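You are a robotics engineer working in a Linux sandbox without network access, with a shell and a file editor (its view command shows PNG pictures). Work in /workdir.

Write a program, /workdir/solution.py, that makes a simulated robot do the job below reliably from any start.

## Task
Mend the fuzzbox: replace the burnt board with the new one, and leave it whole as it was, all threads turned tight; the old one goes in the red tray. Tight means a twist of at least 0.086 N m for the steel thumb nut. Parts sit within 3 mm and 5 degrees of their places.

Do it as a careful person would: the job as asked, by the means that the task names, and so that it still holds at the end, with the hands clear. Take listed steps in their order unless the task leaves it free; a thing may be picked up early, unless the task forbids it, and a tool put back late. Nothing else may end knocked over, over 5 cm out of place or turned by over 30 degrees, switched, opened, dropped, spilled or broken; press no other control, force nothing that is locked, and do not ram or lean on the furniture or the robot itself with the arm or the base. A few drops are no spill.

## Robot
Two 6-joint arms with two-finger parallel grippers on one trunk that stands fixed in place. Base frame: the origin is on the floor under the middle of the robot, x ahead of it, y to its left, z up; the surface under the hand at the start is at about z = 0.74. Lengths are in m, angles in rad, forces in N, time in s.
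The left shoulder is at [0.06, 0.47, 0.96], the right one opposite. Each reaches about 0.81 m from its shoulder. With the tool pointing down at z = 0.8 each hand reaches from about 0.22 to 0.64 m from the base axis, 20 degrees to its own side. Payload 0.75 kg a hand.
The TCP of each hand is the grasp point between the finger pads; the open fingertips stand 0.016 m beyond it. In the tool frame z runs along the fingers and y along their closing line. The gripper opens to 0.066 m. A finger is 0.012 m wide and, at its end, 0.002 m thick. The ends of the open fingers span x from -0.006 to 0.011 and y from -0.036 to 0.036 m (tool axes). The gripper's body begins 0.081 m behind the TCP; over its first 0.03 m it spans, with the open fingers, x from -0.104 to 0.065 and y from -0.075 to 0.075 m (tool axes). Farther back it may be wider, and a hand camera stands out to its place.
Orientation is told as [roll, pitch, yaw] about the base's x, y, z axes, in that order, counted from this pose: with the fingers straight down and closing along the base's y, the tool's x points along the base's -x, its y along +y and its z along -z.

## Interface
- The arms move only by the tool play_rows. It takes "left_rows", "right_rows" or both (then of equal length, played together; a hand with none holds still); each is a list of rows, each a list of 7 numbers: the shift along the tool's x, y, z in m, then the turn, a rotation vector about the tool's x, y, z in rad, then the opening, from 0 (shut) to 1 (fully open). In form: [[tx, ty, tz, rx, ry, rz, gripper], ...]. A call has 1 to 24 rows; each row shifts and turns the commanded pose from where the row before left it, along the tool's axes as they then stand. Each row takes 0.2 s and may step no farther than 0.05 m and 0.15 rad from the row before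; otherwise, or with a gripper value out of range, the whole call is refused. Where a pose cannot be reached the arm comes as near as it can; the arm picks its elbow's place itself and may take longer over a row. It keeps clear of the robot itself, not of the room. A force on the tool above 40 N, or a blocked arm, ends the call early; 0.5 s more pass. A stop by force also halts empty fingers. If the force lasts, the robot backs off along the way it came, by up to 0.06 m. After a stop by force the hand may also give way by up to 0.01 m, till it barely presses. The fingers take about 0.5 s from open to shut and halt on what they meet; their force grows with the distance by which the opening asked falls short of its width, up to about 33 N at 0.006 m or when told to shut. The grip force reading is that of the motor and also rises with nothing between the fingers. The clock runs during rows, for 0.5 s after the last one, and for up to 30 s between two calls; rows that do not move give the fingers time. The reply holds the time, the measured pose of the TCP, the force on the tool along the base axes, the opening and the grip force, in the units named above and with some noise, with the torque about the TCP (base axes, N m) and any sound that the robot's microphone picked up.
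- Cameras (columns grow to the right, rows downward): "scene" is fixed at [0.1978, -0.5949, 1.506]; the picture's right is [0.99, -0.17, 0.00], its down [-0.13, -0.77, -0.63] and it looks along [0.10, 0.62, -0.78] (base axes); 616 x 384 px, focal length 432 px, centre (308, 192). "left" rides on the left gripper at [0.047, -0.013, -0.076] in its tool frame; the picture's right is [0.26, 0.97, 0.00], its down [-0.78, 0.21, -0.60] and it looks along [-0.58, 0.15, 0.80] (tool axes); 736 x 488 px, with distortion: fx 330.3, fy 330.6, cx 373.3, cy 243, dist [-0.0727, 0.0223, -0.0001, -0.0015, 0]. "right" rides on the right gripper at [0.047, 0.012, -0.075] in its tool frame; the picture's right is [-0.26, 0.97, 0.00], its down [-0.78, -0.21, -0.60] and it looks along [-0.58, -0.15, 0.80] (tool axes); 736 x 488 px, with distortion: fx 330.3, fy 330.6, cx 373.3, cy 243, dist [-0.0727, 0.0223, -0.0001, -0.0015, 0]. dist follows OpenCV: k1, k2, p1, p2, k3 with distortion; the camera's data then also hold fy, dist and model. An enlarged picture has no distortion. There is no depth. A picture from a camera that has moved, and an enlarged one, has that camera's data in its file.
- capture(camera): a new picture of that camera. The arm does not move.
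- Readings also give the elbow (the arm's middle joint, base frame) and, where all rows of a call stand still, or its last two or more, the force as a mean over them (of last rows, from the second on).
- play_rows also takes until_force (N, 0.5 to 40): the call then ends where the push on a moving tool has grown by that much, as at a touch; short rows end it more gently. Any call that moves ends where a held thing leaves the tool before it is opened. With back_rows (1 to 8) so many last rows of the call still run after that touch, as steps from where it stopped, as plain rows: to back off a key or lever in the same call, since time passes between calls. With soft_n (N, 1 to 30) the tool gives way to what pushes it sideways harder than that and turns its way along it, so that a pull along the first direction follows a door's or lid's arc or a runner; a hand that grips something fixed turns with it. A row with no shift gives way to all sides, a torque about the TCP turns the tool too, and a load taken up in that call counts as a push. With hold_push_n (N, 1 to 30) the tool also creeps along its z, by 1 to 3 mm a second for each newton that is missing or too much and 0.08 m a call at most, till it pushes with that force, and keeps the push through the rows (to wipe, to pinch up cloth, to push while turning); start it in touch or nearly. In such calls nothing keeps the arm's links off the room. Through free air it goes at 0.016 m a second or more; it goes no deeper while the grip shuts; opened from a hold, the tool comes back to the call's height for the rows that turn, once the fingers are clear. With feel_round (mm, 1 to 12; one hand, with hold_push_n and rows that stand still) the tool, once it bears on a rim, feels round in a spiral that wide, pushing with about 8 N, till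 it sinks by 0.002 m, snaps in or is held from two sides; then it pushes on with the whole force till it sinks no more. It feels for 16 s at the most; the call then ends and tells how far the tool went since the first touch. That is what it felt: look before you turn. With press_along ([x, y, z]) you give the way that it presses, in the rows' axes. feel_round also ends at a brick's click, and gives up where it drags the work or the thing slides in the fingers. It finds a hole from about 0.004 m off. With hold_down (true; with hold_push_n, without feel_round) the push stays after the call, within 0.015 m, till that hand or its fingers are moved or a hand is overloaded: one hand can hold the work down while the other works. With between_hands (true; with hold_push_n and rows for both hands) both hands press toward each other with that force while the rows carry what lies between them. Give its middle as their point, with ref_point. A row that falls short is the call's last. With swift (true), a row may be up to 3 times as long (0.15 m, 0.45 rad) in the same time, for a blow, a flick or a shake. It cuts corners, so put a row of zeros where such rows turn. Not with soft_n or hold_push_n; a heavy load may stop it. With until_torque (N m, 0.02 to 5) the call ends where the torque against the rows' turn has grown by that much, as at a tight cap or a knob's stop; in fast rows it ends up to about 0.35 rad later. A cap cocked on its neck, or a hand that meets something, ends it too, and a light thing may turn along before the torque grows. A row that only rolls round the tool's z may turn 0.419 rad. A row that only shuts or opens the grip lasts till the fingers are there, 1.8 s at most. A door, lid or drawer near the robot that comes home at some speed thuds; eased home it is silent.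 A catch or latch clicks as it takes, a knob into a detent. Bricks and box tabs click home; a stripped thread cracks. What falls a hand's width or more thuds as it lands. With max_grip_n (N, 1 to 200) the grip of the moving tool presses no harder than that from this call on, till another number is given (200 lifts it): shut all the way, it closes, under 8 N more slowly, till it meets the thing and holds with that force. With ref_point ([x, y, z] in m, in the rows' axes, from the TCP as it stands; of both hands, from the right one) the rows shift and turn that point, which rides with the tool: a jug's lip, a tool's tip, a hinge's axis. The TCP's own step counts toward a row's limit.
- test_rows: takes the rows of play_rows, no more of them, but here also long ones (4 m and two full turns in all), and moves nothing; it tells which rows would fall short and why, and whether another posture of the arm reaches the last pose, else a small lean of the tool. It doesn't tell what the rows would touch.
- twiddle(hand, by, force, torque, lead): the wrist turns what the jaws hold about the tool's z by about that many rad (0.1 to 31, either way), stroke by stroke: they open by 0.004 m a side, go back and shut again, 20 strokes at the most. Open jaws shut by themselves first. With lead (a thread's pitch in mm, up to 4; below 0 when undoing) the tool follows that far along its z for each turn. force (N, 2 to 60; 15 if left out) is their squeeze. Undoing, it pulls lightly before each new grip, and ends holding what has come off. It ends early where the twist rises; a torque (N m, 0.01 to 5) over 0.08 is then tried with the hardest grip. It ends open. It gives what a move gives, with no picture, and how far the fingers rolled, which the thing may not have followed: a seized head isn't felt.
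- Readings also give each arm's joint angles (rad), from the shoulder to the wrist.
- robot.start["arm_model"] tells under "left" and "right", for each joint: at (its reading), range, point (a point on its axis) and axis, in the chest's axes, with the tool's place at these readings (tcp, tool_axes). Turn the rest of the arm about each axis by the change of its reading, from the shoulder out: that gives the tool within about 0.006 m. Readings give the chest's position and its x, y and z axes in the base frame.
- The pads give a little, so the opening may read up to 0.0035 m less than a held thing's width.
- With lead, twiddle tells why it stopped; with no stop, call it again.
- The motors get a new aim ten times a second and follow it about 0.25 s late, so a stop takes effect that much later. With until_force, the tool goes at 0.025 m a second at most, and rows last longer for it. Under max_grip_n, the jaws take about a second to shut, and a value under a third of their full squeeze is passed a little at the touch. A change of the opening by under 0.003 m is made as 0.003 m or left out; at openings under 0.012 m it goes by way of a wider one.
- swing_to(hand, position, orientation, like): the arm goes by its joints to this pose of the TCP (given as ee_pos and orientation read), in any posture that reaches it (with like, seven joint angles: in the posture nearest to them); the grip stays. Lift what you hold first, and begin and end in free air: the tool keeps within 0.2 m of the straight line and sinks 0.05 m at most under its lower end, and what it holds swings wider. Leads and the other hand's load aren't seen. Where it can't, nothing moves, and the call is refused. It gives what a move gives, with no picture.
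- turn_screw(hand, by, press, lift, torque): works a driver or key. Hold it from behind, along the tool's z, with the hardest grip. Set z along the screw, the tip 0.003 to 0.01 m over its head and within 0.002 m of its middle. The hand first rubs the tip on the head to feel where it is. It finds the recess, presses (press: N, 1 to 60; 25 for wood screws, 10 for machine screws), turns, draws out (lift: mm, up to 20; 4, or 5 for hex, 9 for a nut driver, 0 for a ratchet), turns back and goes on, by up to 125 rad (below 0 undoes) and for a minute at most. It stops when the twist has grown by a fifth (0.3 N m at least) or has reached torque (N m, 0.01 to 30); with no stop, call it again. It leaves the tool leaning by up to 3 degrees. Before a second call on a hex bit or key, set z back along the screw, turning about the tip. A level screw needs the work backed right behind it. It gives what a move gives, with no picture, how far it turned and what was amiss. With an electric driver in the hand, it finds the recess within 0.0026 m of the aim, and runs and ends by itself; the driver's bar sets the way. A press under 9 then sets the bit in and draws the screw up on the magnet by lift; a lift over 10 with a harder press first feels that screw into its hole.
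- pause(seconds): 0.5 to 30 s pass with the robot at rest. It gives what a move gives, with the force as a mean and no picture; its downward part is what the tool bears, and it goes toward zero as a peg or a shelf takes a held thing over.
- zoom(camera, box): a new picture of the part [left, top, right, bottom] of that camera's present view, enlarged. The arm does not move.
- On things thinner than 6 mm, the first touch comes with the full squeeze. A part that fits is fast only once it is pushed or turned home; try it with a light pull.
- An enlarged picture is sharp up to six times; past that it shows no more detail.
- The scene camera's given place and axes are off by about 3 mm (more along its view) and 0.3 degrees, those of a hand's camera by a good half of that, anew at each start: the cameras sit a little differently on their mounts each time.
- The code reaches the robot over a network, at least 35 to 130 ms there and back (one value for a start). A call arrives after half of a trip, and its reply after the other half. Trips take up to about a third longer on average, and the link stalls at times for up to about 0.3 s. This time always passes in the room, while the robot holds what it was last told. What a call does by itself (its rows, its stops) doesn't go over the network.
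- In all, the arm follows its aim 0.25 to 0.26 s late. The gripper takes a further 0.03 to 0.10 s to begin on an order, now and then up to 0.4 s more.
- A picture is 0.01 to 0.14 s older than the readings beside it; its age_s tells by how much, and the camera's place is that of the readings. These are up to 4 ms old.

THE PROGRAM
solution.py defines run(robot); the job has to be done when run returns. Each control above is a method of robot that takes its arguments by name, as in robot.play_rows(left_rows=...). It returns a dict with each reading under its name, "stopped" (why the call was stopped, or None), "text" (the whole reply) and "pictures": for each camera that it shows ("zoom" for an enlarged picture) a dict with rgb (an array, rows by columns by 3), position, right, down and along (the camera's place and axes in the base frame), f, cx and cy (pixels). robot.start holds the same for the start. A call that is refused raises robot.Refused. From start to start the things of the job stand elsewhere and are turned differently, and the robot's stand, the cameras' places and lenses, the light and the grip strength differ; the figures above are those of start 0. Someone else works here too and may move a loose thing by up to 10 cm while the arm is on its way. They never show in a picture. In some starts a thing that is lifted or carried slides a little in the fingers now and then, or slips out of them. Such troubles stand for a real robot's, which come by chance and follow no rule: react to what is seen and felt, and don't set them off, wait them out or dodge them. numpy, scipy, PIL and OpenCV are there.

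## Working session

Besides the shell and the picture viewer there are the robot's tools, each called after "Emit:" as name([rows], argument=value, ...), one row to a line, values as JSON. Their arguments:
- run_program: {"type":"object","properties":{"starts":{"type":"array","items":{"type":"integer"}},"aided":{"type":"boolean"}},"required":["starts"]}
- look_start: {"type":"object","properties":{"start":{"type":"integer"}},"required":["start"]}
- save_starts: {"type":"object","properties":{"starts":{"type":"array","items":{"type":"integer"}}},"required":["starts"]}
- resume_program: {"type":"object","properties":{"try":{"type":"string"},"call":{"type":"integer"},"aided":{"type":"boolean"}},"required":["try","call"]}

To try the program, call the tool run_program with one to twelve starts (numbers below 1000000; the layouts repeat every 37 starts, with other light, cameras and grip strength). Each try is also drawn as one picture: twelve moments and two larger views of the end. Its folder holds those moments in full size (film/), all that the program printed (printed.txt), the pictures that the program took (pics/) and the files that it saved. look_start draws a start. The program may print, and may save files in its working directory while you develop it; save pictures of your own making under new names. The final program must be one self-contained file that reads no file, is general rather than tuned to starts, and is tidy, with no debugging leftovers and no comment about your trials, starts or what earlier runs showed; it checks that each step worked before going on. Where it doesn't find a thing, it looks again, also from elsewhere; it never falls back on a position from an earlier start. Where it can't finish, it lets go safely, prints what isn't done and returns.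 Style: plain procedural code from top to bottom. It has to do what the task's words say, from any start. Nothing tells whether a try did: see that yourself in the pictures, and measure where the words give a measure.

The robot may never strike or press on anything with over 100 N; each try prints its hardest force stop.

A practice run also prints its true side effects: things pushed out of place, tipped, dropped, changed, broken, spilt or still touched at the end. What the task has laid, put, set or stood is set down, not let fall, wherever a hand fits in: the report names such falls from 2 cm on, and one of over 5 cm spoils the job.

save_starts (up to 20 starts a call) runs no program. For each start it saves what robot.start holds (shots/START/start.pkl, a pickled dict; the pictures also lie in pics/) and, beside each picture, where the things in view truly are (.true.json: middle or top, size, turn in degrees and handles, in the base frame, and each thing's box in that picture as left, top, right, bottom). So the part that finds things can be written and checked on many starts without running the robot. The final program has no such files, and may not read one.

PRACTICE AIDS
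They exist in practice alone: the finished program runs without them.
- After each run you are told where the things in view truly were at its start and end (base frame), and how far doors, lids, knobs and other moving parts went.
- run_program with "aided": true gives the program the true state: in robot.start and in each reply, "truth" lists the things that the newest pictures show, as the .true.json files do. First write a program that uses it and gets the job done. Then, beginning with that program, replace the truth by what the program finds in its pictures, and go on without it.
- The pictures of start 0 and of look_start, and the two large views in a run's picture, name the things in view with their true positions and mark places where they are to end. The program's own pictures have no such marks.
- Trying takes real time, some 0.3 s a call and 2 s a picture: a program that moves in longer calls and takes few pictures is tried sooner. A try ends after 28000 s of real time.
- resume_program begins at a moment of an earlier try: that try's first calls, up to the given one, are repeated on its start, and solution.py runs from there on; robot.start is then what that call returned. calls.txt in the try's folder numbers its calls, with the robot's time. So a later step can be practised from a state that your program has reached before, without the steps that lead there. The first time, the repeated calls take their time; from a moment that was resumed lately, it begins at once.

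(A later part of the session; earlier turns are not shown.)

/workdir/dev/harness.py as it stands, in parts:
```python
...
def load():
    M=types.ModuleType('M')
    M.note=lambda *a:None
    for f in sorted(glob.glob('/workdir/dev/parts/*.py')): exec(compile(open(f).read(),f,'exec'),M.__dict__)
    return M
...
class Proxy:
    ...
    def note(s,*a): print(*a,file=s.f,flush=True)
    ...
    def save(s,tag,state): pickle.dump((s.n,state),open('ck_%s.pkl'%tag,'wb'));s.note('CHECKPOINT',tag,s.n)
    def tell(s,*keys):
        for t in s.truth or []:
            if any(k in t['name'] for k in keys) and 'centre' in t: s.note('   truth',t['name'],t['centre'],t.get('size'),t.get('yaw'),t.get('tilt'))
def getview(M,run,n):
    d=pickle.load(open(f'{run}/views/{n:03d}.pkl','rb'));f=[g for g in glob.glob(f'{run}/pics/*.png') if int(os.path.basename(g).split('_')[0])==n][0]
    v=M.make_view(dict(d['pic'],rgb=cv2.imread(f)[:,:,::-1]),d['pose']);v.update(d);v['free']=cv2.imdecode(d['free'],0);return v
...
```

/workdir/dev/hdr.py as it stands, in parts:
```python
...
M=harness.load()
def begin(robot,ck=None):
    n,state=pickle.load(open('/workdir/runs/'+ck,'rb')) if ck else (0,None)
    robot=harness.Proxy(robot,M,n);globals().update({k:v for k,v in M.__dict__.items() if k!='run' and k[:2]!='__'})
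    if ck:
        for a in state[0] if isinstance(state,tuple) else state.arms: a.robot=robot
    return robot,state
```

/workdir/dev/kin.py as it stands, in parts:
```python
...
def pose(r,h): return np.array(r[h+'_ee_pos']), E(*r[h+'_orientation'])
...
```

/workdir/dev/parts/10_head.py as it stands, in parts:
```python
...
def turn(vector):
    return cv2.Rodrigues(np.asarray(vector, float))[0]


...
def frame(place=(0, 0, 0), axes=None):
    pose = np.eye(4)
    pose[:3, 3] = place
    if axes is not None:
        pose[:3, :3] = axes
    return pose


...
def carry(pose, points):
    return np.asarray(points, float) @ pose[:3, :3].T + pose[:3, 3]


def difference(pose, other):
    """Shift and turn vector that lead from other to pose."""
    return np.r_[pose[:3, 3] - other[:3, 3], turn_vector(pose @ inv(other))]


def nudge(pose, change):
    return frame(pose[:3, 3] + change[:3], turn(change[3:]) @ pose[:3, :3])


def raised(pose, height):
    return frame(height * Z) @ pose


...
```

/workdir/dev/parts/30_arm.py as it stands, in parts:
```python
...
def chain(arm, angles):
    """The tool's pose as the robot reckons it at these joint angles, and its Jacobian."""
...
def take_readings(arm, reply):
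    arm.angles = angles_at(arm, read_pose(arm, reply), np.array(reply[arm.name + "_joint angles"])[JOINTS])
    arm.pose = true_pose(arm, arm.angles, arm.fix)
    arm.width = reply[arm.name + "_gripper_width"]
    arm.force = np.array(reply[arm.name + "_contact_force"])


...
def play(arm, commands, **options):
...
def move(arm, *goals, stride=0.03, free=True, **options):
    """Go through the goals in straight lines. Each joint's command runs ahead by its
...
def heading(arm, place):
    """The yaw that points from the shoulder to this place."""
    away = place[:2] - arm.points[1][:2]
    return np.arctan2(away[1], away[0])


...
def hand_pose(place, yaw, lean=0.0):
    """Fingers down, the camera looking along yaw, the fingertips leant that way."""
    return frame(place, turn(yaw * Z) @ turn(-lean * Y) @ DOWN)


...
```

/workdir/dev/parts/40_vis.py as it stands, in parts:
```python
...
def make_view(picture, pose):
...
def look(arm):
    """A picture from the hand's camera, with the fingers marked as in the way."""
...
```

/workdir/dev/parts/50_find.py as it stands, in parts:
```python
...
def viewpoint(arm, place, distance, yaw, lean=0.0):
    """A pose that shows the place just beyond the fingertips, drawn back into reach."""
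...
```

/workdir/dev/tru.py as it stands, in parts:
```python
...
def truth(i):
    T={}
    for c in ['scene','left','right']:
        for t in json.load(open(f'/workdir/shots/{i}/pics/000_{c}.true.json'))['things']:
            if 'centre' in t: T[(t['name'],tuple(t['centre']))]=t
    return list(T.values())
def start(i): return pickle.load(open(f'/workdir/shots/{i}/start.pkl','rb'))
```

```bash
cd /workdir; cat dev/parts/50_find.py dev/harness.py dev/hdr.py dev/dbg.py dev/mont.py dev/tru.py; cat solution.py
```

```text
# ---------------------------------------------------------------- finding and calibrating

def viewpoint(arm, place, distance, yaw, lean=0.0):
    """A pose that shows the place just beyond the fingertips, drawn back into reach."""
    pose = hand_pose(place, yaw, lean)
    sight = (TIP - 0.004) * Z - arm.mount[:3, 3]
    pose[:3, 3] -= pose[:3, :3] @ sight / norm(sight) * distance
    while stretch(arm, pose) > REACH - 0.01:
        bearing = heading(arm, pose[:3, 3])
        pose = nudge(pose, np.r_[turn(bearing * Z) @ X * -0.002, turn(bearing * Z) @ Y * -0.02])
    return pose


def locate(view, shape, guess, span, step, yaws, slack, pivot=None, count=4):
    fits = [fit(view, shape, start, slack, pivot) for _, start in sweep(view, shape, guess, span, step, yaws, count)]
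    return max(fits, key=lambda found: found[1])


def find_box(arms):
    for place in ([0.39, 0.03], [0.32, 0.12], [0.46, -0.06], [0.32, -0.08], [0.46, 0.14]):
        for arm in arms:
            guess = level([*place, DECK])
            move(arm, viewpoint(arm, guess[:3, 3], 0.22, -0.9 * arm.side, -0.1))
            view = look(arm)
            pose, support, info = locate(view, WHOLE_BOX, guess, 0.18, 0.006, np.arange(36) * np.pi / 18,
                                         [0.015] * 3 + [0.08] * 3, count=8)
            if support > 0.6:
                return arm, level([*pose[:2, 3], DECK], yaw_of(pose))
            rest(arm)
    raise RuntimeError("the fuzzbox was not found")


def solve_fix(arm, sightings, box, box_slack):
    """The arm's errors, and the box's place, that best explain how its camera saw the box."""
    spread = np.r_[0.012, 0.008, 0.008, 0.035, 0.035, 0.1, 0.008, 0.004, 0.003, [0.0013] * 3, [0.002] * 3,
                   box_slack * np.array([1, 1, 5])]

    def placed(values):
        return level(box[:3, 3] + [*values[15:17], 0], yaw_of(box) + values[17])

    def misses(scaled):
        values = scaled * spread
        rows = [difference(true_camera(arm, angles, values[:15]) @ seen, placed(values)) for angles, seen in sightings]
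        rows = (np.array(rows) / [4e-4, 4e-4, 5e-4, 3e-3, 3e-3, 2e-3]).ravel()
        return np.r_[rows / (1 + (rows / 4) ** 2) ** 0.25, scaled]

    result = least_squares(misses, np.r_[arm.fix, 0, 0, 0] / spread, max_nfev=20)
    arm.fix = (result.x * spread)[:15]
    arm.pose = true_pose(arm, arm.angles, arm.fix)
    return placed(result.x * spread), np.median(np.abs(result.fun[:-18]))


def calibrate(arm, box, box_slack):
    """Look at the box from several sides to learn where the hand truly is."""
    sightings = []
    for swing, lean, distance in [(0, -0.2, 0.14), (-1.3, 0, 0.1), (-0.5, 0.35, 0.12), (0.1, -0.3, 0.08),
                                  (1.9, -0.2, 0.085), (1.0, 0, 0.08), (0, 0, 0.075)]:
        yaw = heading(arm, box[:3, 3]) + swing * arm.side
        move(arm, viewpoint(arm, box[:3, 3], distance, yaw, lean))
        view = look(arm)
        span = 0.03 if len(sightings) < 2 else 0.012
        pose, support, info = locate(view, WHOLE_BOX, box, span, 0.003, (-0.07, 0, 0.07), [0.015] * 3 + [0.08] * 3, count=2)
        if support > 0.55:
            sightings.append((arm.angles, inv(view["pose"]) @ pose))
            box, miss = solve_fix(arm, sightings, box, box_slack)
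            note('calib', arm.name, round(miss, 2), (arm.fix * 1e3).round(1), box[:3, 3].round(4), np.degrees(yaw_of(box)).round(1))
    return box


"""dev harness: builds the program from parts, logs calls and fits, checkpoints stages"""
import glob,pickle,types,os,sys,time,re,numpy as np,cv2
np.set_printoptions(suppress=True,linewidth=250,precision=4)
def load():
    M=types.ModuleType('M')
    M.note=lambda *a:None
    for f in sorted(glob.glob('/workdir/dev/parts/*.py')): exec(compile(open(f).read(),f,'exec'),M.__dict__)
    return M
STD=re.compile(r'^(clock|chest|stops so far|(left|right)(_ee_pos|_mean|_orientation|_contact_force|_wrist_torque|_gripper_|_joint|_elbow| joints allow))')
class Proxy:
    def __init__(s,robot,M,n=0):
        s.r=robot;s.start=robot.start;s.Refused=robot.Refused;s.n=n;s.f=open('log.txt','w');s.M=M;s.truth=robot.start.get('truth');s.t0=time.time()
        M.note=s.note;os.makedirs('views',exist_ok=True);s.fits=[]
        look=M.look
        def look2(arm,*a,**k):
            v=look(arm,*a,**k);v['n']=s.n
            d={k:x for k,x in v.items() if k not in('rgb','free')};d.update(free=cv2.imencode('.png',v['free'])[1],tool=arm.pose,width=arm.width,hand=arm.name,pic=s.pic,who=[sys._getframe(i).f_code.co_name for i in(1,2,3)])
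            pickle.dump(d,open('views/%03d.pkl'%s.n,'wb'));return v
        M.look=look2;fit=M.fit
        def fit2(view,shape,guess,*a,**k):
            o=fit(view,shape,guess,*a,**k);who=sys._getframe(1).f_code.co_name
            pickle.dump((view.get('n'),who,shape,guess,a,k,o[0],o[1]),open('fits.pkl','ab'))
            if who!='locate': s.note('  fit',who,'sup %.2f'%o[1],'d',(M.difference(o[0],guess)*[1e3,1e3,1e3,57.3,57.3,57.3]).round(1))
            return o
        M.fit=fit2;loc=M.locate
        def loc2(view,shape,guess,*a,**k):
            o=loc(view,shape,guess,*a,**k);s.note('  locate',sys._getframe(1).f_code.co_name,'sup %.2f'%o[1],'at',(o[0][:3,3]*1e3).round(1),'d',(M.difference(o[0],guess)*[1e3,1e3,1e3,57.3,57.3,57.3]).round(1));return o
        M.locate=loc2
    def note(s,*a): print(*a,file=s.f,flush=True)
    def __reduce__(s): return (int,())
    def __getattr__(s,name):
        def call(**k):
            try: r=getattr(s.r,name)(**k)
            except s.Refused as e: s.n+=1;s.note(s.n,name,'REFUSED',e);raise
            s.n+=1
            if r.get('truth'): s.truth=r['truth']
            if r.get('pictures'): s.pic={a:b for a,b in list(r['pictures'].values())[0].items() if a!='rgb'}
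            h=k.get('hand') or ('left' if 'left_rows' in k else 'right')
            if 'clock' in r:
                fr=sys._getframe(1)
                while fr.f_code.co_name in('play','move'): fr=fr.f_back
                s.note(s.n,'%.0fs'%r['clock'],fr.f_code.co_name,h[0],*([name] if name!='play_rows' else []),*['%s=%s'%(a,b) for a,b in k.items() if 'rows' not in a and a!='hand'],(np.array(r[h+'_ee_pos'])*1e3).round(1),'F',np.round(r[h+'_contact_force']).astype(int),'Tz',r[h+'_wrist_torque'][2],'w %.1f/%.0f'%(r[h+'_gripper_width']*1e3,r[h+'_gripper_force']),*[l for l in r['text'].split('\n') if not STD.match(l)],*(['STOP'] if r['stopped'] else []))
            elif name=='test_rows': s.note(s.n,name,r['text'])
            else: s.note(s.n,name,k.get('camera'))
            return r
        return call
    def save(s,tag,state): pickle.dump((s.n,state),open('ck_%s.pkl'%tag,'wb'));s.note('CHECKPOINT',tag,s.n)
    def tell(s,*keys):
        for t in s.truth or []:
            if any(k in t['name'] for k in keys) and 'centre' in t: s.note('   truth',t['name'],t['centre'],t.get('size'),t.get('yaw'),t.get('tilt'))
def getview(M,run,n):
    d=pickle.load(open(f'{run}/views/{n:03d}.pkl','rb'));f=[g for g in glob.glob(f'{run}/pics/*.png') if int(os.path.basename(g).split('_')[0])==n][0]
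    v=M.make_view(dict(d['pic'],rgb=cv2.imread(f)[:,:,::-1]),d['pose']);v.update(d);v['free']=cv2.imdecode(d['free'],0);return v
def getfits(run):
    f=open(run+'/fits.pkl','rb');L=[]
    while True:
        try:L.append(pickle.load(f))
        except EOFError:return L
import sys; sys.path.insert(0,'/workdir/dev')
import harness,pickle,numpy as np
M=harness.load()
def begin(robot,ck=None):
    n,state=pickle.load(open('/workdir/runs/'+ck,'rb')) if ck else (0,None)
    robot=harness.Proxy(robot,M,n);globals().update({k:v for k,v in M.__dict__.items() if k!='run' and k[:2]!='__'})
    if ck:
        for a in state[0] if isinstance(state,tuple) else state.arms: a.robot=robot
    return robot,state
import cv2,numpy as np
def draw(M,view,shape,pose,info=None,s=1,crop=False):
    im=cv2.resize(np.clip(view['rgb'][:,:,::-1]+(1-view['free'][...,None])*np.array([40,0,0]),0,255).astype(np.uint8),None,fx=s,fy=s,interpolation=cv2.INTER_CUBIC)
    P=M.outline(view,shape,pose)[0];U=(M.project(view,M.carry(pose,P))+.5)*s-.5
    for u in U: cv2.circle(im,tuple(np.round(u*16).astype(int)),12,(0,255,0),-1,cv2.LINE_AA,4)
    if crop and len(U):
        a=np.maximum(U.min(0)-20*s,0).astype(int);b=(U.max(0)+20*s).astype(int);im=im[a[1]:b[1],a[0]:b[0]]
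    return im
import sys,cv2,numpy as np
def mont(ims,cols,scale=1.,out='/tmp/a.png'):
    ims=[cv2.imread(i) if isinstance(i,str) else i for i in ims]
    ims=[cv2.resize(i,None,fx=scale,fy=scale,interpolation=cv2.INTER_AREA if scale<1 else cv2.INTER_CUBIC) for i in ims]
    H=max(i.shape[0] for i in ims);W=max(i.shape[1] for i in ims)
    rows=-(-len(ims)//cols)
    M=np.zeros((rows*H,cols*W,3),np.uint8)
    for k,i in enumerate(ims): M[k//cols*H:k//cols*H+i.shape[0],k%cols*W:k%cols*W+i.shape[1]]=i
    cv2.imwrite(out,M)
if __name__=='__main__': mont(sys.argv[3:],int(sys.argv[1]),float(sys.argv[2]))
import pickle,json
def truth(i):
    T={}
    for c in ['scene','left','right']:
        for t in json.load(open(f'/workdir/shots/{i}/pics/000_{c}.true.json'))['things']:
            if 'centre' in t: T[(t['name'],tuple(t['centre']))]=t
    return list(T.values())
def start(i): return pickle.load(open(f'/workdir/shots/{i}/start.pkl','rb'))
import sys; sys.path.insert(0,'/workdir/dev')
import harness,pickle,numpy as np
M=harness.load()
def begin(robot,ck=None):
    n,state=pickle.load(open('/workdir/runs/'+ck,'rb')) if ck else (0,None)
    robot=harness.Proxy(robot,M,n);globals().update({k:v for k,v in M.__dict__.items() if k!='run' and k[:2]!='__'})
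    if ck:
        for a in state[0] if isinstance(state,tuple) else state.arms: a.robot=robot
    return robot,state
def grip(a,w,**k):
    a.opening=w; return play(a,[a.command],**k)
K=np.array([80,245,215,58,92,40.])
def bear(a,q,F,**k):
    J=chain(a,q)[1];tau=J[:3].T@F;qc=q+a.sag+tau/K
    g=chain(a,qc)[0];d=difference(g,a.command);n=int(norm(d[:3])/.01)+1
    r=play(a,[nudge(a.command,d*(i+1)/n) for i in range(n)]+[g]*3,**k)
    Fm=np.array(r.get(a.name+'_mean force',a.force))
    note('  e',((qc-a.sag-a.angles)*1e3).round(0),'tau',(-chain(a,a.angles)[1].T@np.r_[Fm,r[a.name+'_wrist_torque']]).round(2),'moved',(difference(a.pose,true_pose(a,q,a.fix))*1e3).round(1))
def run(robot):
    robot,(arms,box)=begin(robot,'009_start8/ck_cal.pkl')
    a,b=arms
    g=hand_pose(carry(box,[.005,.008,0]),yaw_of(box)+np.arctan2(.83,-.56),1.1)@frame([-.008,0,-TIP])
    b.opening=0
    for h in(.07,.03,.012,.004,0): move(b,raised(g,h))
    q=b.angles
    for F in(15,31): bear(b,q,-F*Z)
    
    robot.save('held',(arms,box))
    p=carry(box,[*SHAFTS[0],.0035+TIP]);g=hand_pose(p,heading(a,p))@frame(-.002*X)
    a.opening=.036
    for h in(.08,.025,.012,.005,0):
        move(a,raised(g,h))
    note(difference(a.pose,g)*1e3)
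    grip(a,0);robot.zoom(camera='scene',box=[220,140,400,270])
    q=a.angles
    for F in(8,12,16,20,23,26,29,32,35):
        bear(a,q,F*Z)
        if a.pose[2,3]>g[2,3]+.015:break
    robot.zoom(camera='scene',box=[220,140,400,270]);look(a);robot.tell('case','knob')
    robot.save('pull',(arms,box,g))
```

View /workdir/start0/pics/000_scene.png

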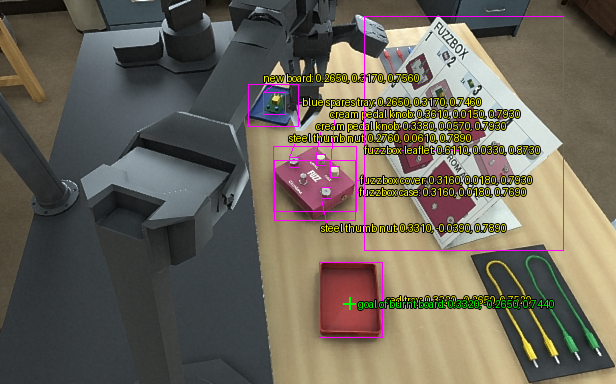

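```bash
cd /workdir; cat runs/012_start8/log.txt; ls runs/012_start8 runs/012_start8/pics; cat shots/0/pics/000_scene.true.json | head -c 5000
```

```text
35 68s run r [412.2  22.8 856.8] F [-2 -8  4] Tz 0.11 w 0.0/26
36 69s run r [413.5  26.4 827.7] F [-3 -8  5] Tz 0.1 w 0.0/26
37 70s run r [413.7  26.8 810.9] F [-3 -8  4] Tz 0.07 w 0.0/26
38 71s run r [413.4  26.  802. ] F [-4 -8  5] Tz 0.05 w 0.0/26
39 72s run r [413.5  26.9 800.8] F [-4 -6  7] Tz 0.05 w 0.0/26
40 74s bear r [413.3  27.4 800.6] F [ 0  1 15] Tz -0.13 w 0.0/26
  e [ -0.  36.  24.  21. -21.  -3.] tau [-0.18  8.81  5.28  1.06 -2.09 -0.02] moved [-0.2  0.5 -0.2  0.8 -0.4  1.9]
41 76s bear r [413.1  27.1 800.4] F [ 2  0 30] Tz 0.04 w 0.0/26
  e [ -0.  76.  49.  34. -43.   3.] tau [ 0.22 17.81 10.25  2.15 -4.2   0.06] moved [-0.4  0.2 -0.4 -1.9  1.5  1.6]
CHECKPOINT held 41
42 79s run l [447.3  59.3 869.3] F [-11  12  -1] Tz 0.09 w 36.0/0
43 81s run l [449.4  56.  825.9] F [-1  0  3] Tz 0.0 w 36.0/0
44 82s run l [449.4  57.1 813.2] F [ 1 -2  3] Tz -0.09 w 36.0/0
45 83s run l [450.   58.9 804.8] F [-11  11   1] Tz 0.04 w 36.0/0
46 83s run l [450.4  58.3 799.9] F [-10   8   2] Tz -0.02 w 36.0/0
[ 0.5267  0.3795 -0.6432  0.9485  4.2012 -0.3145]
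47 84s grip l [450.1  57.9 800. ] F [-11  11   3] Tz -0.08 w 18.3/33
48 zoom scene
49 86s bear l [450.   57.9 800.2] F [ -3   2 -10] Tz -0.04 w 18.3/32
  e [ -0. -19. -10.   0.  -2.  -6.] tau [ 0.01 -5.62 -3.33 -0.12 -0.4   0.04] moved [-0.1  0.   0.2  0.9  0.2  5.3]
50 88s bear l [449.9  57.9 800.2] F [ -1   0 -13] Tz 0.06 w 18.3/33
  e [ -0. -28. -16.   0.  -2.  -6.] tau [ 0.06 -8.14 -4.76 -0.11 -0.65 -0.06] moved [-0.2  0.   0.2  1.   0.3  5.3]
51 89s bear l [450.2  57.5 805.9] F [-4  4 -7] Tz -0.05 w 18.3/33 heard: pop
  e [ -2. -30. -14.   3. -15.  -6.] tau [-0.23 -4.87 -3.65 -0.07 -1.11  0.05] moved [ 0.1 -0.4  5.9  2.2 -2.3  3.3]
52 90s bear l [450.3  57.4 807.3] F [  1  -2 -10] Tz 0.04 w 18.3/33
  e [ -1. -38. -17.   3. -18.  -6.] tau [-0.11 -5.17 -2.29 -0.04  0.36 -0.04] moved [ 0.2 -0.5  7.3  2.1 -2.4  3.2]
53 92s bear l [450.3  57.4 808.9] F [  2  -2 -11] Tz -0.02 w 18.3/33
  e [ -1. -43. -20.   3. -22.  -6.] tau [-0.29 -5.73 -2.33 -0.08  0.53  0.02] moved [ 0.2 -0.5  8.9  2.1 -2.4  3.2]
54 93s bear l [450.7  57.3 810.6] F [  8  -8 -10] Tz -0.03 w 18.3/33
  e [ -1. -48. -22.   2. -24.  -5.] tau [-0.24 -5.34 -1.21 -0.11  1.22  0.03] moved [ 0.6 -0.6 10.6  0.8 -3.4  3.3]
55 94s bear l [461.1  45.8 840.3] F [-1  0 -4] Tz 0.05 w 18.3/33
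  e [ -1. -13.  -9.   2.   1.  -6.] tau [-0.04 -2.53 -1.4  -0.   -0.14 -0.04] moved [ 10.9 -12.   39.9 -61.1 -61.1   3.3]
56 zoom scene
57 capture left
   truth fuzzbox case [0.41, 0.042, 0.769] [0.151, 0.12, 0.058] -94.0 0
   truth cream pedal knob [0.461, 0.051, 0.833] [0.02, 0.02, 0.016] -94.0 4
   truth cream pedal knob [0.446, 0.015, 0.793] [0.02, 0.02, 0.016] -94.0 0
CHECKPOINT pull 57
runs/012_start8:
calls.txt
ck_held.pkl
ck_pull.pkl
film
film.png
log.txt
pics
printed.txt
solution.py
views

runs/012_start8/pics:
063_zoom.json
063_zoom.png
072_zoom.json
072_zoom.png
073_left.json
073_left.png
{"time_s": 0.0, "things": [{"name": "fuzzbox case", "centre": [0.316, 0.018, 0.769], "size": [0.151, 0.12, 0.058], "yaw": -61.0, "tilt": 0, "foot_top_z": [0.74, 0.797], "box": [274, 160, 355, 220]}, {"name": "fuzzbox cover", "centre": [0.316, 0.018, 0.793], "size": [0.145, 0.12, 0.026], "yaw": -61.0, "tilt": 0, "foot_top_z": [0.78, 0.806], "box": [273, 146, 356, 211]}, {"name": "new board", "centre": [0.265, 0.317, 0.756], "size": [0.076, 0.046, 0.024], "yaw": -118.0, "tilt": 0, "foot_top_z": [0.744, 0.768], "box": [263, 92, 285, 114]}, {"name": "steel thumb nut", "centre": [0.276, 0.061, 0.789], "size": [0.022, 0.022, 0.013], "yaw": -61.0, "tilt": 0, "foot_top_z": [0.783, 0.796], "box": [289, 157, 299, 167]}, {"name": "steel thumb nut", "centre": [0.331, -0.039, 0.789], "size": [0.022, 0.022, 0.013], "yaw": -61.0, "tilt": 0, "foot_top_z": [0.783, 0.796], "box": [321, 187, 331, 198]}, {"name": "cream pedal knob", "centre": [0.338, 0.057, 0.793], "size": [0.02, 0.02, 0.016], "yaw": -61.0, "tilt": 0, "foot_top_z": [0.785, 0.801], "box": [316, 154, 325, 165]}, {"name": "cream pedal knob", "centre": [0.361, 0.015, 0.793], "size": [0.02, 0.02, 0.016], "yaw": -61.0, "tilt": 0, "foot_top_z":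 [0.785, 0.801], "box": [330, 166, 339, 177]}, {"name": "red tray", "top": [0.332, -0.265, 0.744], "size": [0.13, 0.1], "yaw": -101.0}, {"name": "fuzzbox leaflet", "centre": [0.611, 0.033, 0.873], "size": [0.42, 0.193, 0.265], "yaw": -82.0, "tilt": 0, "foot_top_z": [0.74, 1.005], "box": [364, 16, 563, 250]}, {"name": "blue spares tray", "centre": [0.265, 0.317, 0.746], "size": [0.14, 0.11, 0.012], "yaw": -118.0, "tilt": 0, "foot_top_z": [0.74, 0.752], "box": [248, 84, 298, 126]}, {"name": "red tray", "centre": [0.332, -0.265, 0.752], "size": [0.14, 0.11, 0.025], "yaw": -101.0, "tilt": 0, "foot_top_z": [0.74, 0.765], "box": [319, 262, 382, 337]}]}
```

```bash
cd /workdir; tail -5 runs/012_start8/calls.txt | cut -c1-200; python3 - <<'E'
import re
s=open('dev/harness.py').read()
s=s.replace("d.update(free=cv2.imencode('.png',v['free'])[1],","d.update(img=cv2.imencode('.png',s.rgb)[1],free=cv2.imencode('.png',v['free'])[1],")
s=s.replace("if r.get('pictures'): s.pic={a:b for a,b in list(r['pictures'].values())[0].items() if a!='rgb'}","if r.get('pictures'): s.pic=dict(list(r['pictures'].values())[0]);s.rgb=np.asarray(s.pic.pop('rgb'),np.uint8)")
i=s.index('def getview');j=s.index('def getfits')
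s=s[:i]+'''def getview(M,run,n):
    d=pickle.load(open(f'/workdir/runs/{run}/views/{n:03d}.pkl','rb'))
    v=M.make_view(dict(d['pic'],rgb=cv2.imdecode(d['img'],1)),d['pose']);v.update(d);v['free']=cv2.imdecode(d['free'],0);return v
'''+s[j:]
s=s.replace("f=open(run+'/fits.pkl','rb')","f=open('/workdir/runs/'+run+'/fits.pkl','rb')")
open('dev/harness.py','w').write(s)
E
df -h /workdir | tail -1; ls runs/00[3-6]*/pics | head -60
```

```text
53 91.7 s play_rows
54 93.0 s play_rows
55 94.4 s play_rows
56 94.5 s zoom
57 94.5 s capture
/dev/vda        252G  1.9G   80G   3% /
runs/003_start8/pics:
000_left.json
000_left.png
000_right.json
000_right.png
000_scene.json
000_scene.png
001_zoom.json
001_zoom.png

runs/004_start8/pics:
000_left.json
000_left.png
000_right.json
000_right.png
000_scene.json
000_scene.png
001_zoom.json
001_zoom.png
002_zoom.json
002_zoom.png
003_zoom.json
003_zoom.png
004_zoom.json
004_zoom.png
007_left.json
007_left.png
008_zoom.json
008_zoom.png
011_left.json
011_left.png
012_zoom.json
012_zoom.png
017_left.json
017_left.png

runs/005_start8/pics:
000_left.json
000_left.png
000_right.json
000_right.png
000_scene.json
000_scene.png

runs/006_start8/pics:
000_left.json
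000_left.png
000_right.json
000_right.png
000_scene.json
000_scene.png
```

```bash
cd /workdir; python3 dev/mont.py 2 1 runs/003_start8/pics/001_zoom.png runs/004_start8/pics/00[1-4]_zoom.png runs/004_start8/pics/008_zoom.png
```

```text
(no output)
```

View /tmp/a.png

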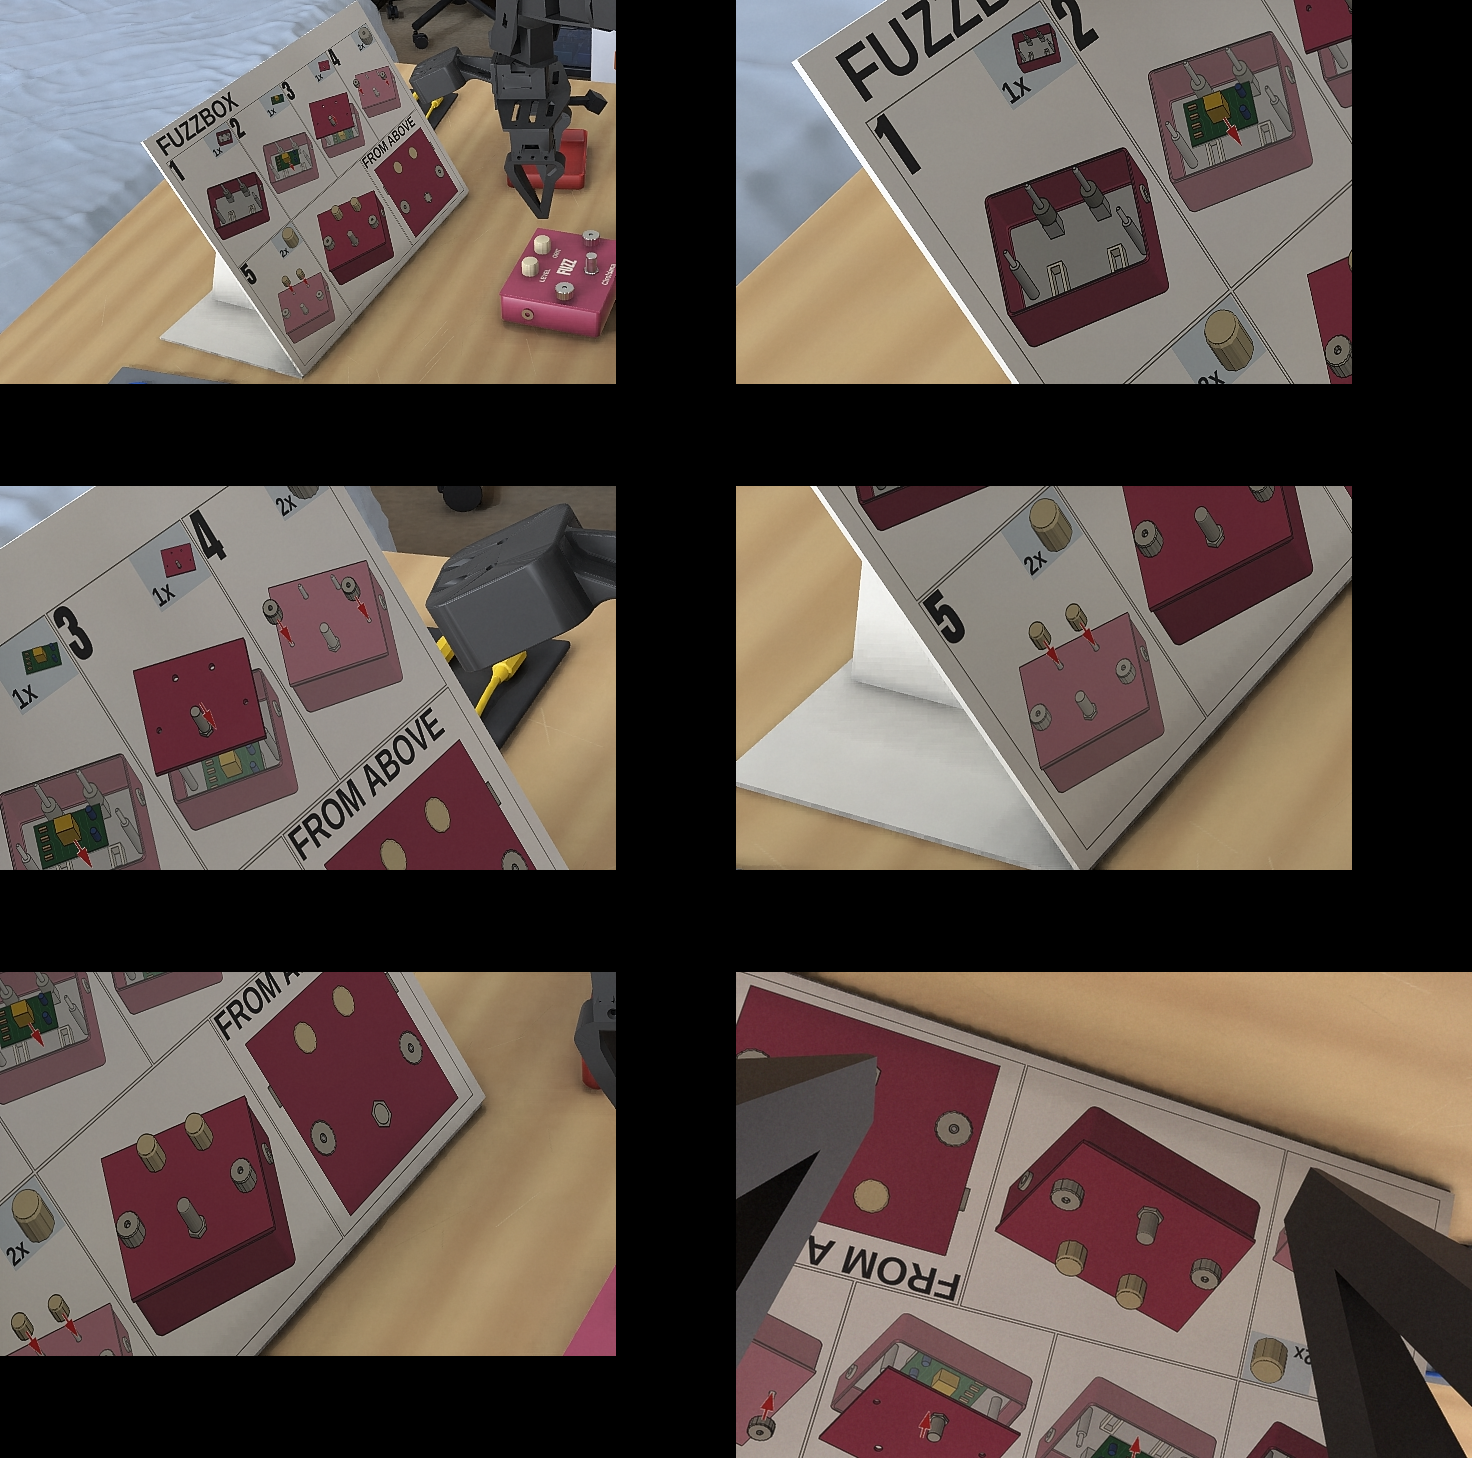

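```bash
cd /workdir; python3 -c "
import sys;sys.path.insert(0,'dev')
from tru import *
for t in truth(8): print(t['name'],t['centre'],t['size'],t['yaw'])"
cat dev/hdr.py > solution.py; cat >> solution.py <<'E'
def grip(a,w,**k):
    a.opening=w; return play(a,[a.command],**k)
def run(robot):
    robot,(arms,box,g)=begin(robot,'012_start8/ck_pull.pkl')
    a,b=arms
    p=np.array([.31,.13,TABLE+.0015+TIP]);g=hand_pose(p,heading(a,p))
    move(a,raised(a.pose,.02),raised(g,.09))
    for h in(.02,.005): move(a,raised(g,h))
    move(a,raised(g,-.004),free=False)
    grip(a,.036);move(a,raised(g,.1),free=False)
    look(a);robot.tell('knob')
    p=carry(box,[*STUDS[0],.0025+TIP]);g=hand_pose(p,heading(a,p))
    move(a,raised(a.pose,.03),raised(g,.06));look(a)
    for h in(.025,.012,.005,0):
        move(a,raised(g,h))
    note(difference(a.pose,g)*1e3)
    robot.save('nut',(arms,box,g))
    for k in range(3):
        r=robot.twiddle(hand='left',by=-25,lead=-1.0)
        take_readings(a,r);note(difference(a.pose,g)*1e3,a.angles)
        look(a);robot.tell('nut','case')
        if r['left_gripper_force']>5: break
E
```

```text
fuzzbox case [0.41, 0.042, 0.769] [0.151, 0.12, 0.058] -94.0
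fuzzbox cover [0.41, 0.042, 0.793] [0.145, 0.12, 0.026] -94.0
new board [0.49, 0.33, 0.756] [0.076, 0.046, 0.024] -61.0
steel thumb nut [0.4, 0.1, 0.789] [0.022, 0.022, 0.013] -94.0
steel thumb nut [0.391, -0.014, 0.789] [0.022, 0.022, 0.013] -94.0
cream pedal knob [0.449, 0.063, 0.793] [0.02, 0.02, 0.016] -94.0
cream pedal knob [0.446, 0.015, 0.793] [0.02, 0.02, 0.016] -94.0
blue spares tray [0.49, 0.33, 0.746] [0.14, 0.11, 0.012] -61.0
red tray [0.503, -0.265, 0.752] [0.14, 0.11, 0.025] -81.0
fuzzbox leaflet [0.721, 0.031, 0.873] [0.42, 0.193, 0.265] -99.0
```

Emit:
resume_program(try="012_start8", call=57, aided=true)

```text
start 8: the program ran to its end; ended at 181 s after 17 calls; force stops 0; side effects: fuzz cover is still touched; fuzz nut0 is still touched; picture: runs/013_start8/film.png
truly, at the start (base frame, m): fuzzbox case middle [0.41, 0.042, 0.769], turned -94.0 degrees; fuzzbox cover middle [0.41, 0.042, 0.793], turned -94.0 degrees; new board middle [0.49, 0.33, 0.756], turned -61.0 degrees; steel thumb nut middle [0.4, 0.1, 0.789], turned -94.0 degrees; steel thumb nut middle [0.391, -0.014, 0.789], turned -94.0 degrees; cream pedal knob middle [0.449, 0.063, 0.793], turned -94.0 degrees; cream pedal knob middle [0.446, 0.015, 0.793], turned -94.0 degrees; red tray top [0.503, -0.265, 0.744], turned -81.0 degrees; blue spares tray middle [0.49, 0.33, 0.746], turned -61.0 degrees; red tray middle [0.503, -0.265, 0.752], turned -81.0 degrees; fuzzbox leaflet middle [0.721, 0.031, 0.873], turned -99.0 degrees
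truly, at the end (base frame, m): fuzzbox case middle [0.417, 0.031, 0.769], turned -104.0 degrees; fuzzbox cover middle [0.417, 0.031, 0.793], turned -104.0 degrees; new board middle [0.49, 0.33, 0.756], turned -61.0 degrees; steel thumb nut middle [0.417, 0.09, 0.79], turned 121.0 degrees; steel thumb nut middle [0.389, -0.02, 0.789], turned -104.0 degrees; cream pedal knob middle [0.313, 0.133, 0.748], turned -113.0 degrees; cream pedal knob middle [0.448, -0.001, 0.793], turned -104.0 degrees; blue spares tray middle [0.49, 0.33, 0.746], turned -61.0 degrees; fuzzbox leaflet middle [0.721, 0.031, 0.873], turned -99.0 degrees; red tray middle [0.503, -0.265, 0.752], turned -81.0 degrees; red patch lead middle [0.742, 0.38, 0.748]
```

```bash
cd /workdir; cat $(ls -d runs/* | tail -1)/log.txt
```

```text
58 97s run l [316.  126.  850.2] F [ 6 -6 -2] Tz -0.1 w 18.0/33
59 98s run l [312.5 127.9 774.1] F [ 1 -1  3] Tz 0.02 w 18.0/33
60 100s run l [312.2 128.  760.4] F [-1  0  2] Tz 0.05 w 18.0/33
61 101s run l [313.4 126.8 755.4] F [-4  4  9] Tz -0.01 w 17.7/33
62 102s grip l [317.4 130.  755.3] F [-3  7 10] Tz -0.12 w 35.7/0
63 104s run l [314.6 127.6 856.6] F [ 0  0 -5] Tz 0.02 w 35.7/0
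64 capture left
   truth cream pedal knob [0.313, 0.133, 0.748] [0.02, 0.02, 0.016] -113.0 0
   truth cream pedal knob [0.446, 0.015, 0.793] [0.02, 0.02, 0.016] -94.0 0
65 106s run l [398.   96.3 858.4] F [-8  8  1] Tz -0.07 w 35.7/0
66 capture left
67 107s run l [400.6  94.7 825.4] F [ 1 -2  3] Tz -0.03 w 35.7/0
68 109s run l [399.5  96.8 811.7] F [ 1 -2  4] Tz 0.03 w 35.7/0
69 110s run l [398.8  96.9 804.2] F [ 2 -2  3] Tz -0.12 w 35.7/0
70 110s run l [398.9  97.8 799.4] F [0 2 3] Tz -0.04 w 35.7/0
[-0.1005  1.5861 -0.3088  1.401   1.5833  5.8365]
CHECKPOINT nut 70
71 174s run l twiddle by=-25 lead=-1.0 [399.   96.4 797.6] F [ 1 -1  1] Tz -0.01 w 66.0/0 stopped: the force on the tool changed by as much as was asked; the commanded pose is now the measured one fingers rolled: -5.48 strokes: 4 STOP
[  -0.1062    0.0737   -1.9492   58.7362   -4.8024 3132.7062] [0.827  0.7286 1.354  0.0192 1.0651 2.9571]
72 capture left
   truth fuzzbox case [0.41, 0.042, 0.769] [0.151, 0.12, 0.058] -94.0 0
   truth steel thumb nut [0.4, 0.1, 0.79] [0.022, 0.022, 0.013] -162.0 0
   truth steel thumb nut [0.391, -0.014, 0.789] [0.022, 0.022, 0.013] -94.0 0
73 181s run l twiddle by=-25 lead=-1.0 [403.  103.4 798.3] F [1 1 5] Tz 0.07 w 0.0/12 fingers rolled: 0.0 strokes: 0 stopped: the jaws are shut, and hold nothing STOP
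[    3.8542     7.0554    -1.2243   -61.711     20.2433 -3137.5695] [0.8139 0.725  1.3582 0.0128 1.073  2.9588]
74 capture left
   truth fuzzbox case [0.417, 0.031, 0.769] [0.151, 0.12, 0.058] -104.0 0
   truth steel thumb nut [0.417, 0.09, 0.79] [0.022, 0.022, 0.013] 121.0 0
   truth steel thumb nut [0.389, -0.02, 0.789] [0.022, 0.022, 0.013] -104.0 0
```

View /workdir/runs/013_start8/film.png

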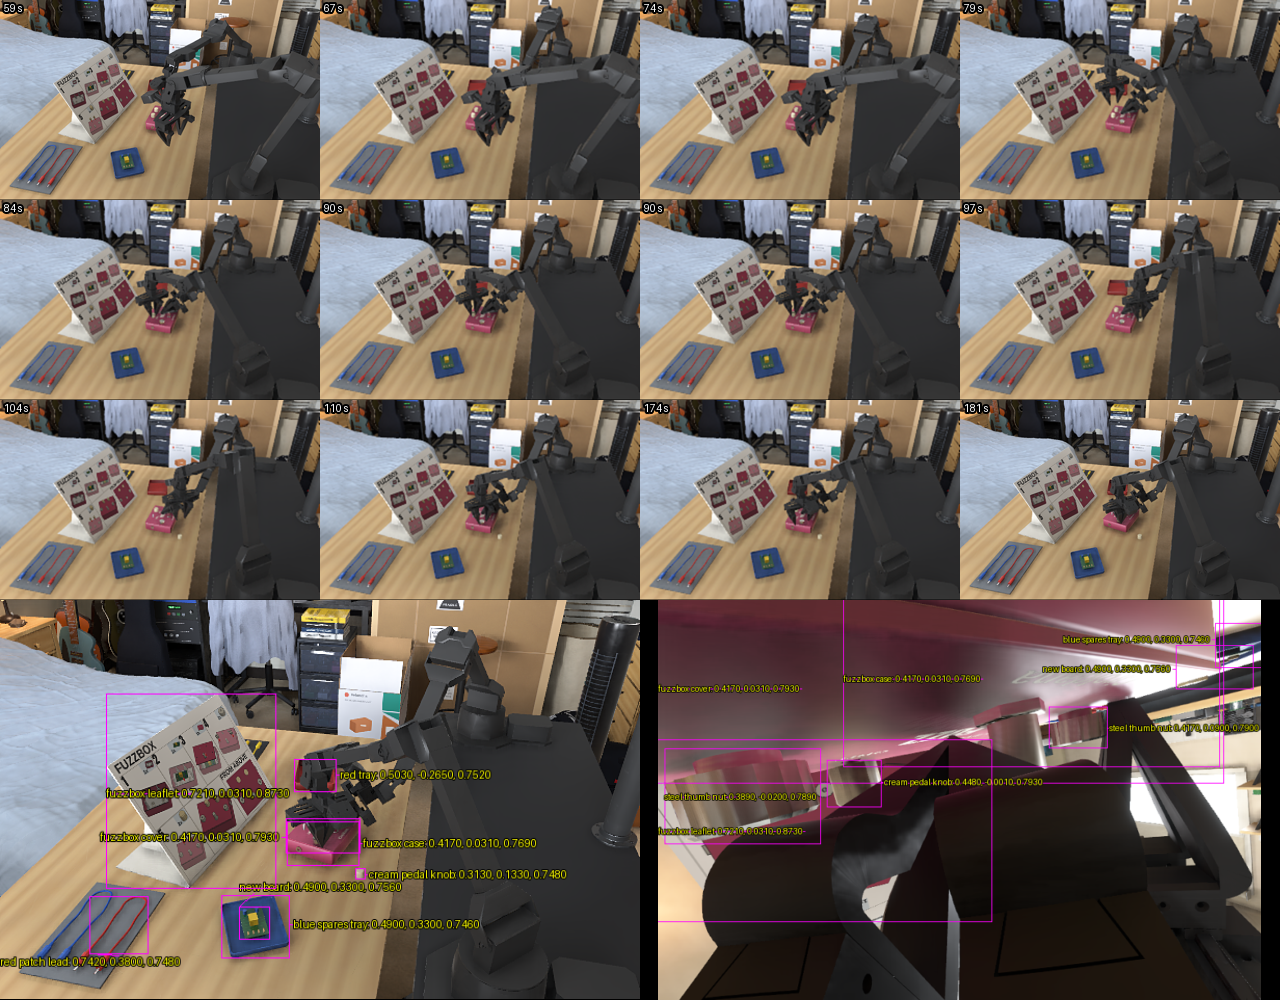

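```bash
cd /workdir; cat runs/013_start8/calls.txt | tail -8; ls runs/013_start8/film; python3 -c "
import sys;sys.path.insert(0,'dev')
from tru import *
s=start(8);print(s['arm_model']['left']['range']);print(s['text'])"
```

```text
67 107.4 s play_rows
68 108.6 s play_rows
69 109.5 s play_rows
70 110.3 s play_rows
71 174.2 s twiddle
72 174.2 s capture
73 180.9 s twiddle
74 180.9 s capture
00_59s.png
01_67s.png
02_74s.png
03_79s.png
04_84s.png
05_90s.png
06_90s.png
07_97s.png
08_104s.png
09_110s.png
10_174s.png
11_181s.png
[[-3.05433, 3.05433], [-1.81514, 1.22173], [0.0, 0.0], [0.03491, 3.10669], [-3.05433, 3.05433], [-1.8326, 2.19911], [-3.05433, 3.05433]]
clock: 0.0
left_ee_pos: [0.3998, 0.2006, 0.9899]
left_orientation: [0.014, 0.017, -0.003]
left_contact_force: [0.0, -0.3, -0.1]
left_wrist_torque: [0.01, 0.02, 0.03]
left_gripper_width: 0.066
left_gripper_force: 0.0
left_joint angles: [0.67, 0.283, 0.0, 1.428, 0.0, 1.454, 0.667]
left_elbow: [0.1709, 0.3817, 1.231]
right_ee_pos: [0.3276, -0.1307, 1.0524]
right_orientation: [-0.017, 0.014, 0.005]
right_contact_force: [0.5, -0.1, 0.5]
right_wrist_torque: [0.02, 0.01, -0.02]
right_gripper_width: 0.066
right_gripper_force: 0.0
right_joint angles: [0.902, 0.271, 0.0, 1.239, 0.0, 1.656, 0.897]
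right_elbow: [0.145, -0.362, 1.2332]
chest position: [-0.0001, -0.0001, 0.96]
chest axes: [[1.0, -0.0004, 0.0], [0.0004, 1.0, 0.0], [0.0, 0.0, 1.0]]
```

```bash
cd /workdir; cat dev/hdr.py > solution.py; cat >> solution.py <<'E'
def grip(a,w,**k):
    a.opening=w; return play(a,[a.command],**k)
def run(robot):
    robot,(arms,box,g)=begin(robot,'013_start8/ck_nut.pkl')
    a,b=arms
    c=chain(b,b.angles+b.sag)[0];d=difference(c,b.command)
    play(b,[nudge(b.command,d*k/4) for k in(1,2,3,4)])
    move(b,raised(b.pose,.06),free=False)
    p=carry(box,[*STUDS[0],0])
    move(b,viewpoint(b,p,.22,heading(b,p),.6),free=False)
    move(a,raised(g,.002))
    note(difference(a.pose,g)*1e3,a.angles)
    robot.save('nut',(arms,box,g))
    for by in(-1,-3,-25,-25):
        r=robot.twiddle(hand='left',by=by,lead=-1.0)
        take_readings(a,r);note(difference(a.pose,g)*1e3,a.angles)
        look(b);robot.tell('nut','case')
        if r['left_gripper_force']>5: break
E
```

```text
(no output)
```

Emit:
resume_program(try="013_start8", call=70, aided=true)

```text
start 8: the program ran to its end; ended at 197 s after 6 calls; force stops 0; side effects: fuzz cover is still touched; fuzz nut0 is still touched; picture: runs/014_start8/film.png
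truly, at the start (base frame, m): fuzzbox case middle [0.41, 0.042, 0.769], turned -94.0 degrees; fuzzbox cover middle [0.41, 0.042, 0.793], turned -94.0 degrees; new board middle [0.49, 0.33, 0.756], turned -61.0 degrees; steel thumb nut middle [0.4, 0.1, 0.789], turned -94.0 degrees; steel thumb nut middle [0.391, -0.014, 0.789], turned -94.0 degrees; cream pedal knob middle [0.449, 0.063, 0.793], turned -94.0 degrees; cream pedal knob middle [0.446, 0.015, 0.793], turned -94.0 degrees; red tray top [0.503, -0.265, 0.744], turned -81.0 degrees; blue spares tray middle [0.49, 0.33, 0.746], turned -61.0 degrees; red tray middle [0.503, -0.265, 0.752], turned -81.0 degrees; fuzzbox leaflet middle [0.721, 0.031, 0.873], turned -99.0 degrees
truly, at the end (base frame, m): fuzzbox case middle [0.412, 0.043, 0.769], turned -95.0 degrees; fuzzbox cover middle [0.412, 0.043, 0.793], turned -95.0 degrees; new board middle [0.49, 0.33, 0.756], turned -61.0 degrees; steel thumb nut middle [0.403, 0.101, 0.789], turned -99.0 degrees; steel thumb nut middle [0.392, -0.013, 0.789], turned -95.0 degrees; cream pedal knob middle [0.313, 0.133, 0.748], turned -123.0 degrees; cream pedal knob middle [0.447, 0.015, 0.793], turned -95.0 degrees; blue spares tray middle [0.49, 0.33, 0.746], turned -61.0 degrees; fuzzbox leaflet middle [0.721, 0.031, 0.873], turned -99.0 degrees; red tray middle [0.503, -0.265, 0.752], turned -81.0 degrees; red patch lead middle [0.742, 0.38, 0.748]
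```

```bash
cd /workdir; cat $(ls -d runs/* | tail -1)/log.txt
```

```text
71 112s run r [410.9  28.6 800.5] F [-1 -2  1] Tz 0.06 w 0.0/26
72 113s run r [411.  29. 857.] F [ 4  8 -6] Tz -0.06 w 0.0/26
73 116s run r [282.4 -56.3 885.4] F [ 3  7 -3] Tz -0.09 w 0.0/25
74 116s run l [398.1  96.3 799.8] F [-5  6  0] Tz 0.05 w 36.3/0
[-0.9101  0.1189  0.0908  4.7659  2.0194  0.8057] [ 0.839   0.7095  1.3824 -0.0114  1.0344 -0.1487]
CHECKPOINT nut 74
75 197s run l twiddle by=-1 lead=-1.0 [401.1  91.5 798.3] F [ 1 -1  4] Tz 0.0 w 19.2/33 fingers rolled: -0.157 strokes: 3 stopped: the arm has no room for the strokes STOP
[   2.0106   -4.745    -1.3529   15.5306   11.9387 2244.6011] [0.8349 0.7308 1.347  0.0067 1.0503 2.0823]
76 capture right
   truth fuzzbox case [0.412, 0.043, 0.769] [0.151, 0.12, 0.058] -95.0 0
   truth steel thumb nut [0.403, 0.101, 0.789] [0.022, 0.022, 0.013] -99.0 0
   truth steel thumb nut [0.392, -0.013, 0.789] [0.022, 0.022, 0.013] -95.0 0
```

```bash
cd /workdir; cat dev/hdr.py > solution.py; cat >> solution.py <<'E'
def grip(a,w,**k):
    a.opening=w; return play(a,[a.command],**k)
def roll(a,by,step=.4,**k):
    n=int(abs(by)/step)+1;c=a.command
    return play(a,[c@frame(axes=turn(-by*(i+1)/n*Z)) for i in range(n)],**k)
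def run(robot):
    robot,(arms,box,g)=begin(robot,'014_start8/ck_nut.pkl')
    a,b=arms
    grip(b,SPAN)
    grip(a,0);grip(a,.032);roll(a,-1.57);grip(a,0);grip(a,.032);roll(a,-.7)
    note(difference(a.pose,g)*1e3,a.angles)
    for k in range(8):
        grip(a,0);z=a.pose[2,3]
        if k==0:
            for j in range(4): roll(a,.05)
        roll(a,4.7);c=a.command
        play(a,[raised(c,.008),raised(c,.016),raised(c,.016),raised(c,.016)])
        note(difference(a.pose,g)*1e3,a.angles)
        look(b);robot.tell('nut','case')
        if a.pose[2,3]>z+.003: break
        play(a,[raised(c,.008),c])
        grip(a,.032);roll(a,-4.7)
    robot.save('off',(arms,box,g))
E
```

```text
(no output)
```

Emit:
resume_program(try="014_start8", call=74, aided=true)

```text
start 8: the program ran to its end; ended at 210 s after 67 calls; force stops 0; side effects: none; picture: runs/015_start8/film.png
truly, at the start (base frame, m): fuzzbox case middle [0.41, 0.042, 0.769], turned -94.0 degrees; fuzzbox cover middle [0.41, 0.042, 0.793], turned -94.0 degrees; new board middle [0.49, 0.33, 0.756], turned -61.0 degrees; steel thumb nut middle [0.4, 0.1, 0.789], turned -94.0 degrees; steel thumb nut middle [0.391, -0.014, 0.789], turned -94.0 degrees; cream pedal knob middle [0.449, 0.063, 0.793], turned -94.0 degrees; cream pedal knob middle [0.446, 0.015, 0.793], turned -94.0 degrees; red tray top [0.503, -0.265, 0.744], turned -81.0 degrees; blue spares tray middle [0.49, 0.33, 0.746], turned -61.0 degrees; red tray middle [0.503, -0.265, 0.752], turned -81.0 degrees; fuzzbox leaflet middle [0.721, 0.031, 0.873], turned -99.0 degrees
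truly, at the end (base frame, m): fuzzbox case middle [0.407, 0.04, 0.769], turned -97.0 degrees; fuzzbox cover middle [0.407, 0.04, 0.793], turned -97.0 degrees; new board middle [0.49, 0.33, 0.756], turned -61.0 degrees; steel thumb nut middle [0.401, 0.098, 0.794], turned -102.0 degrees; steel thumb nut middle [0.386, -0.015, 0.789], turned -97.0 degrees; cream pedal knob middle [0.313, 0.133, 0.748], turned -123.0 degrees; cream pedal knob middle [0.442, 0.011, 0.793], turned -97.0 degrees; blue spares tray middle [0.49, 0.33, 0.746], turned -61.0 degrees; fuzzbox leaflet middle [0.721, 0.031, 0.873], turned -99.0 degrees; red tray middle [0.503, -0.265, 0.752], turned -81.0 degrees; red patch lead middle [0.742, 0.38, 0.748]
```

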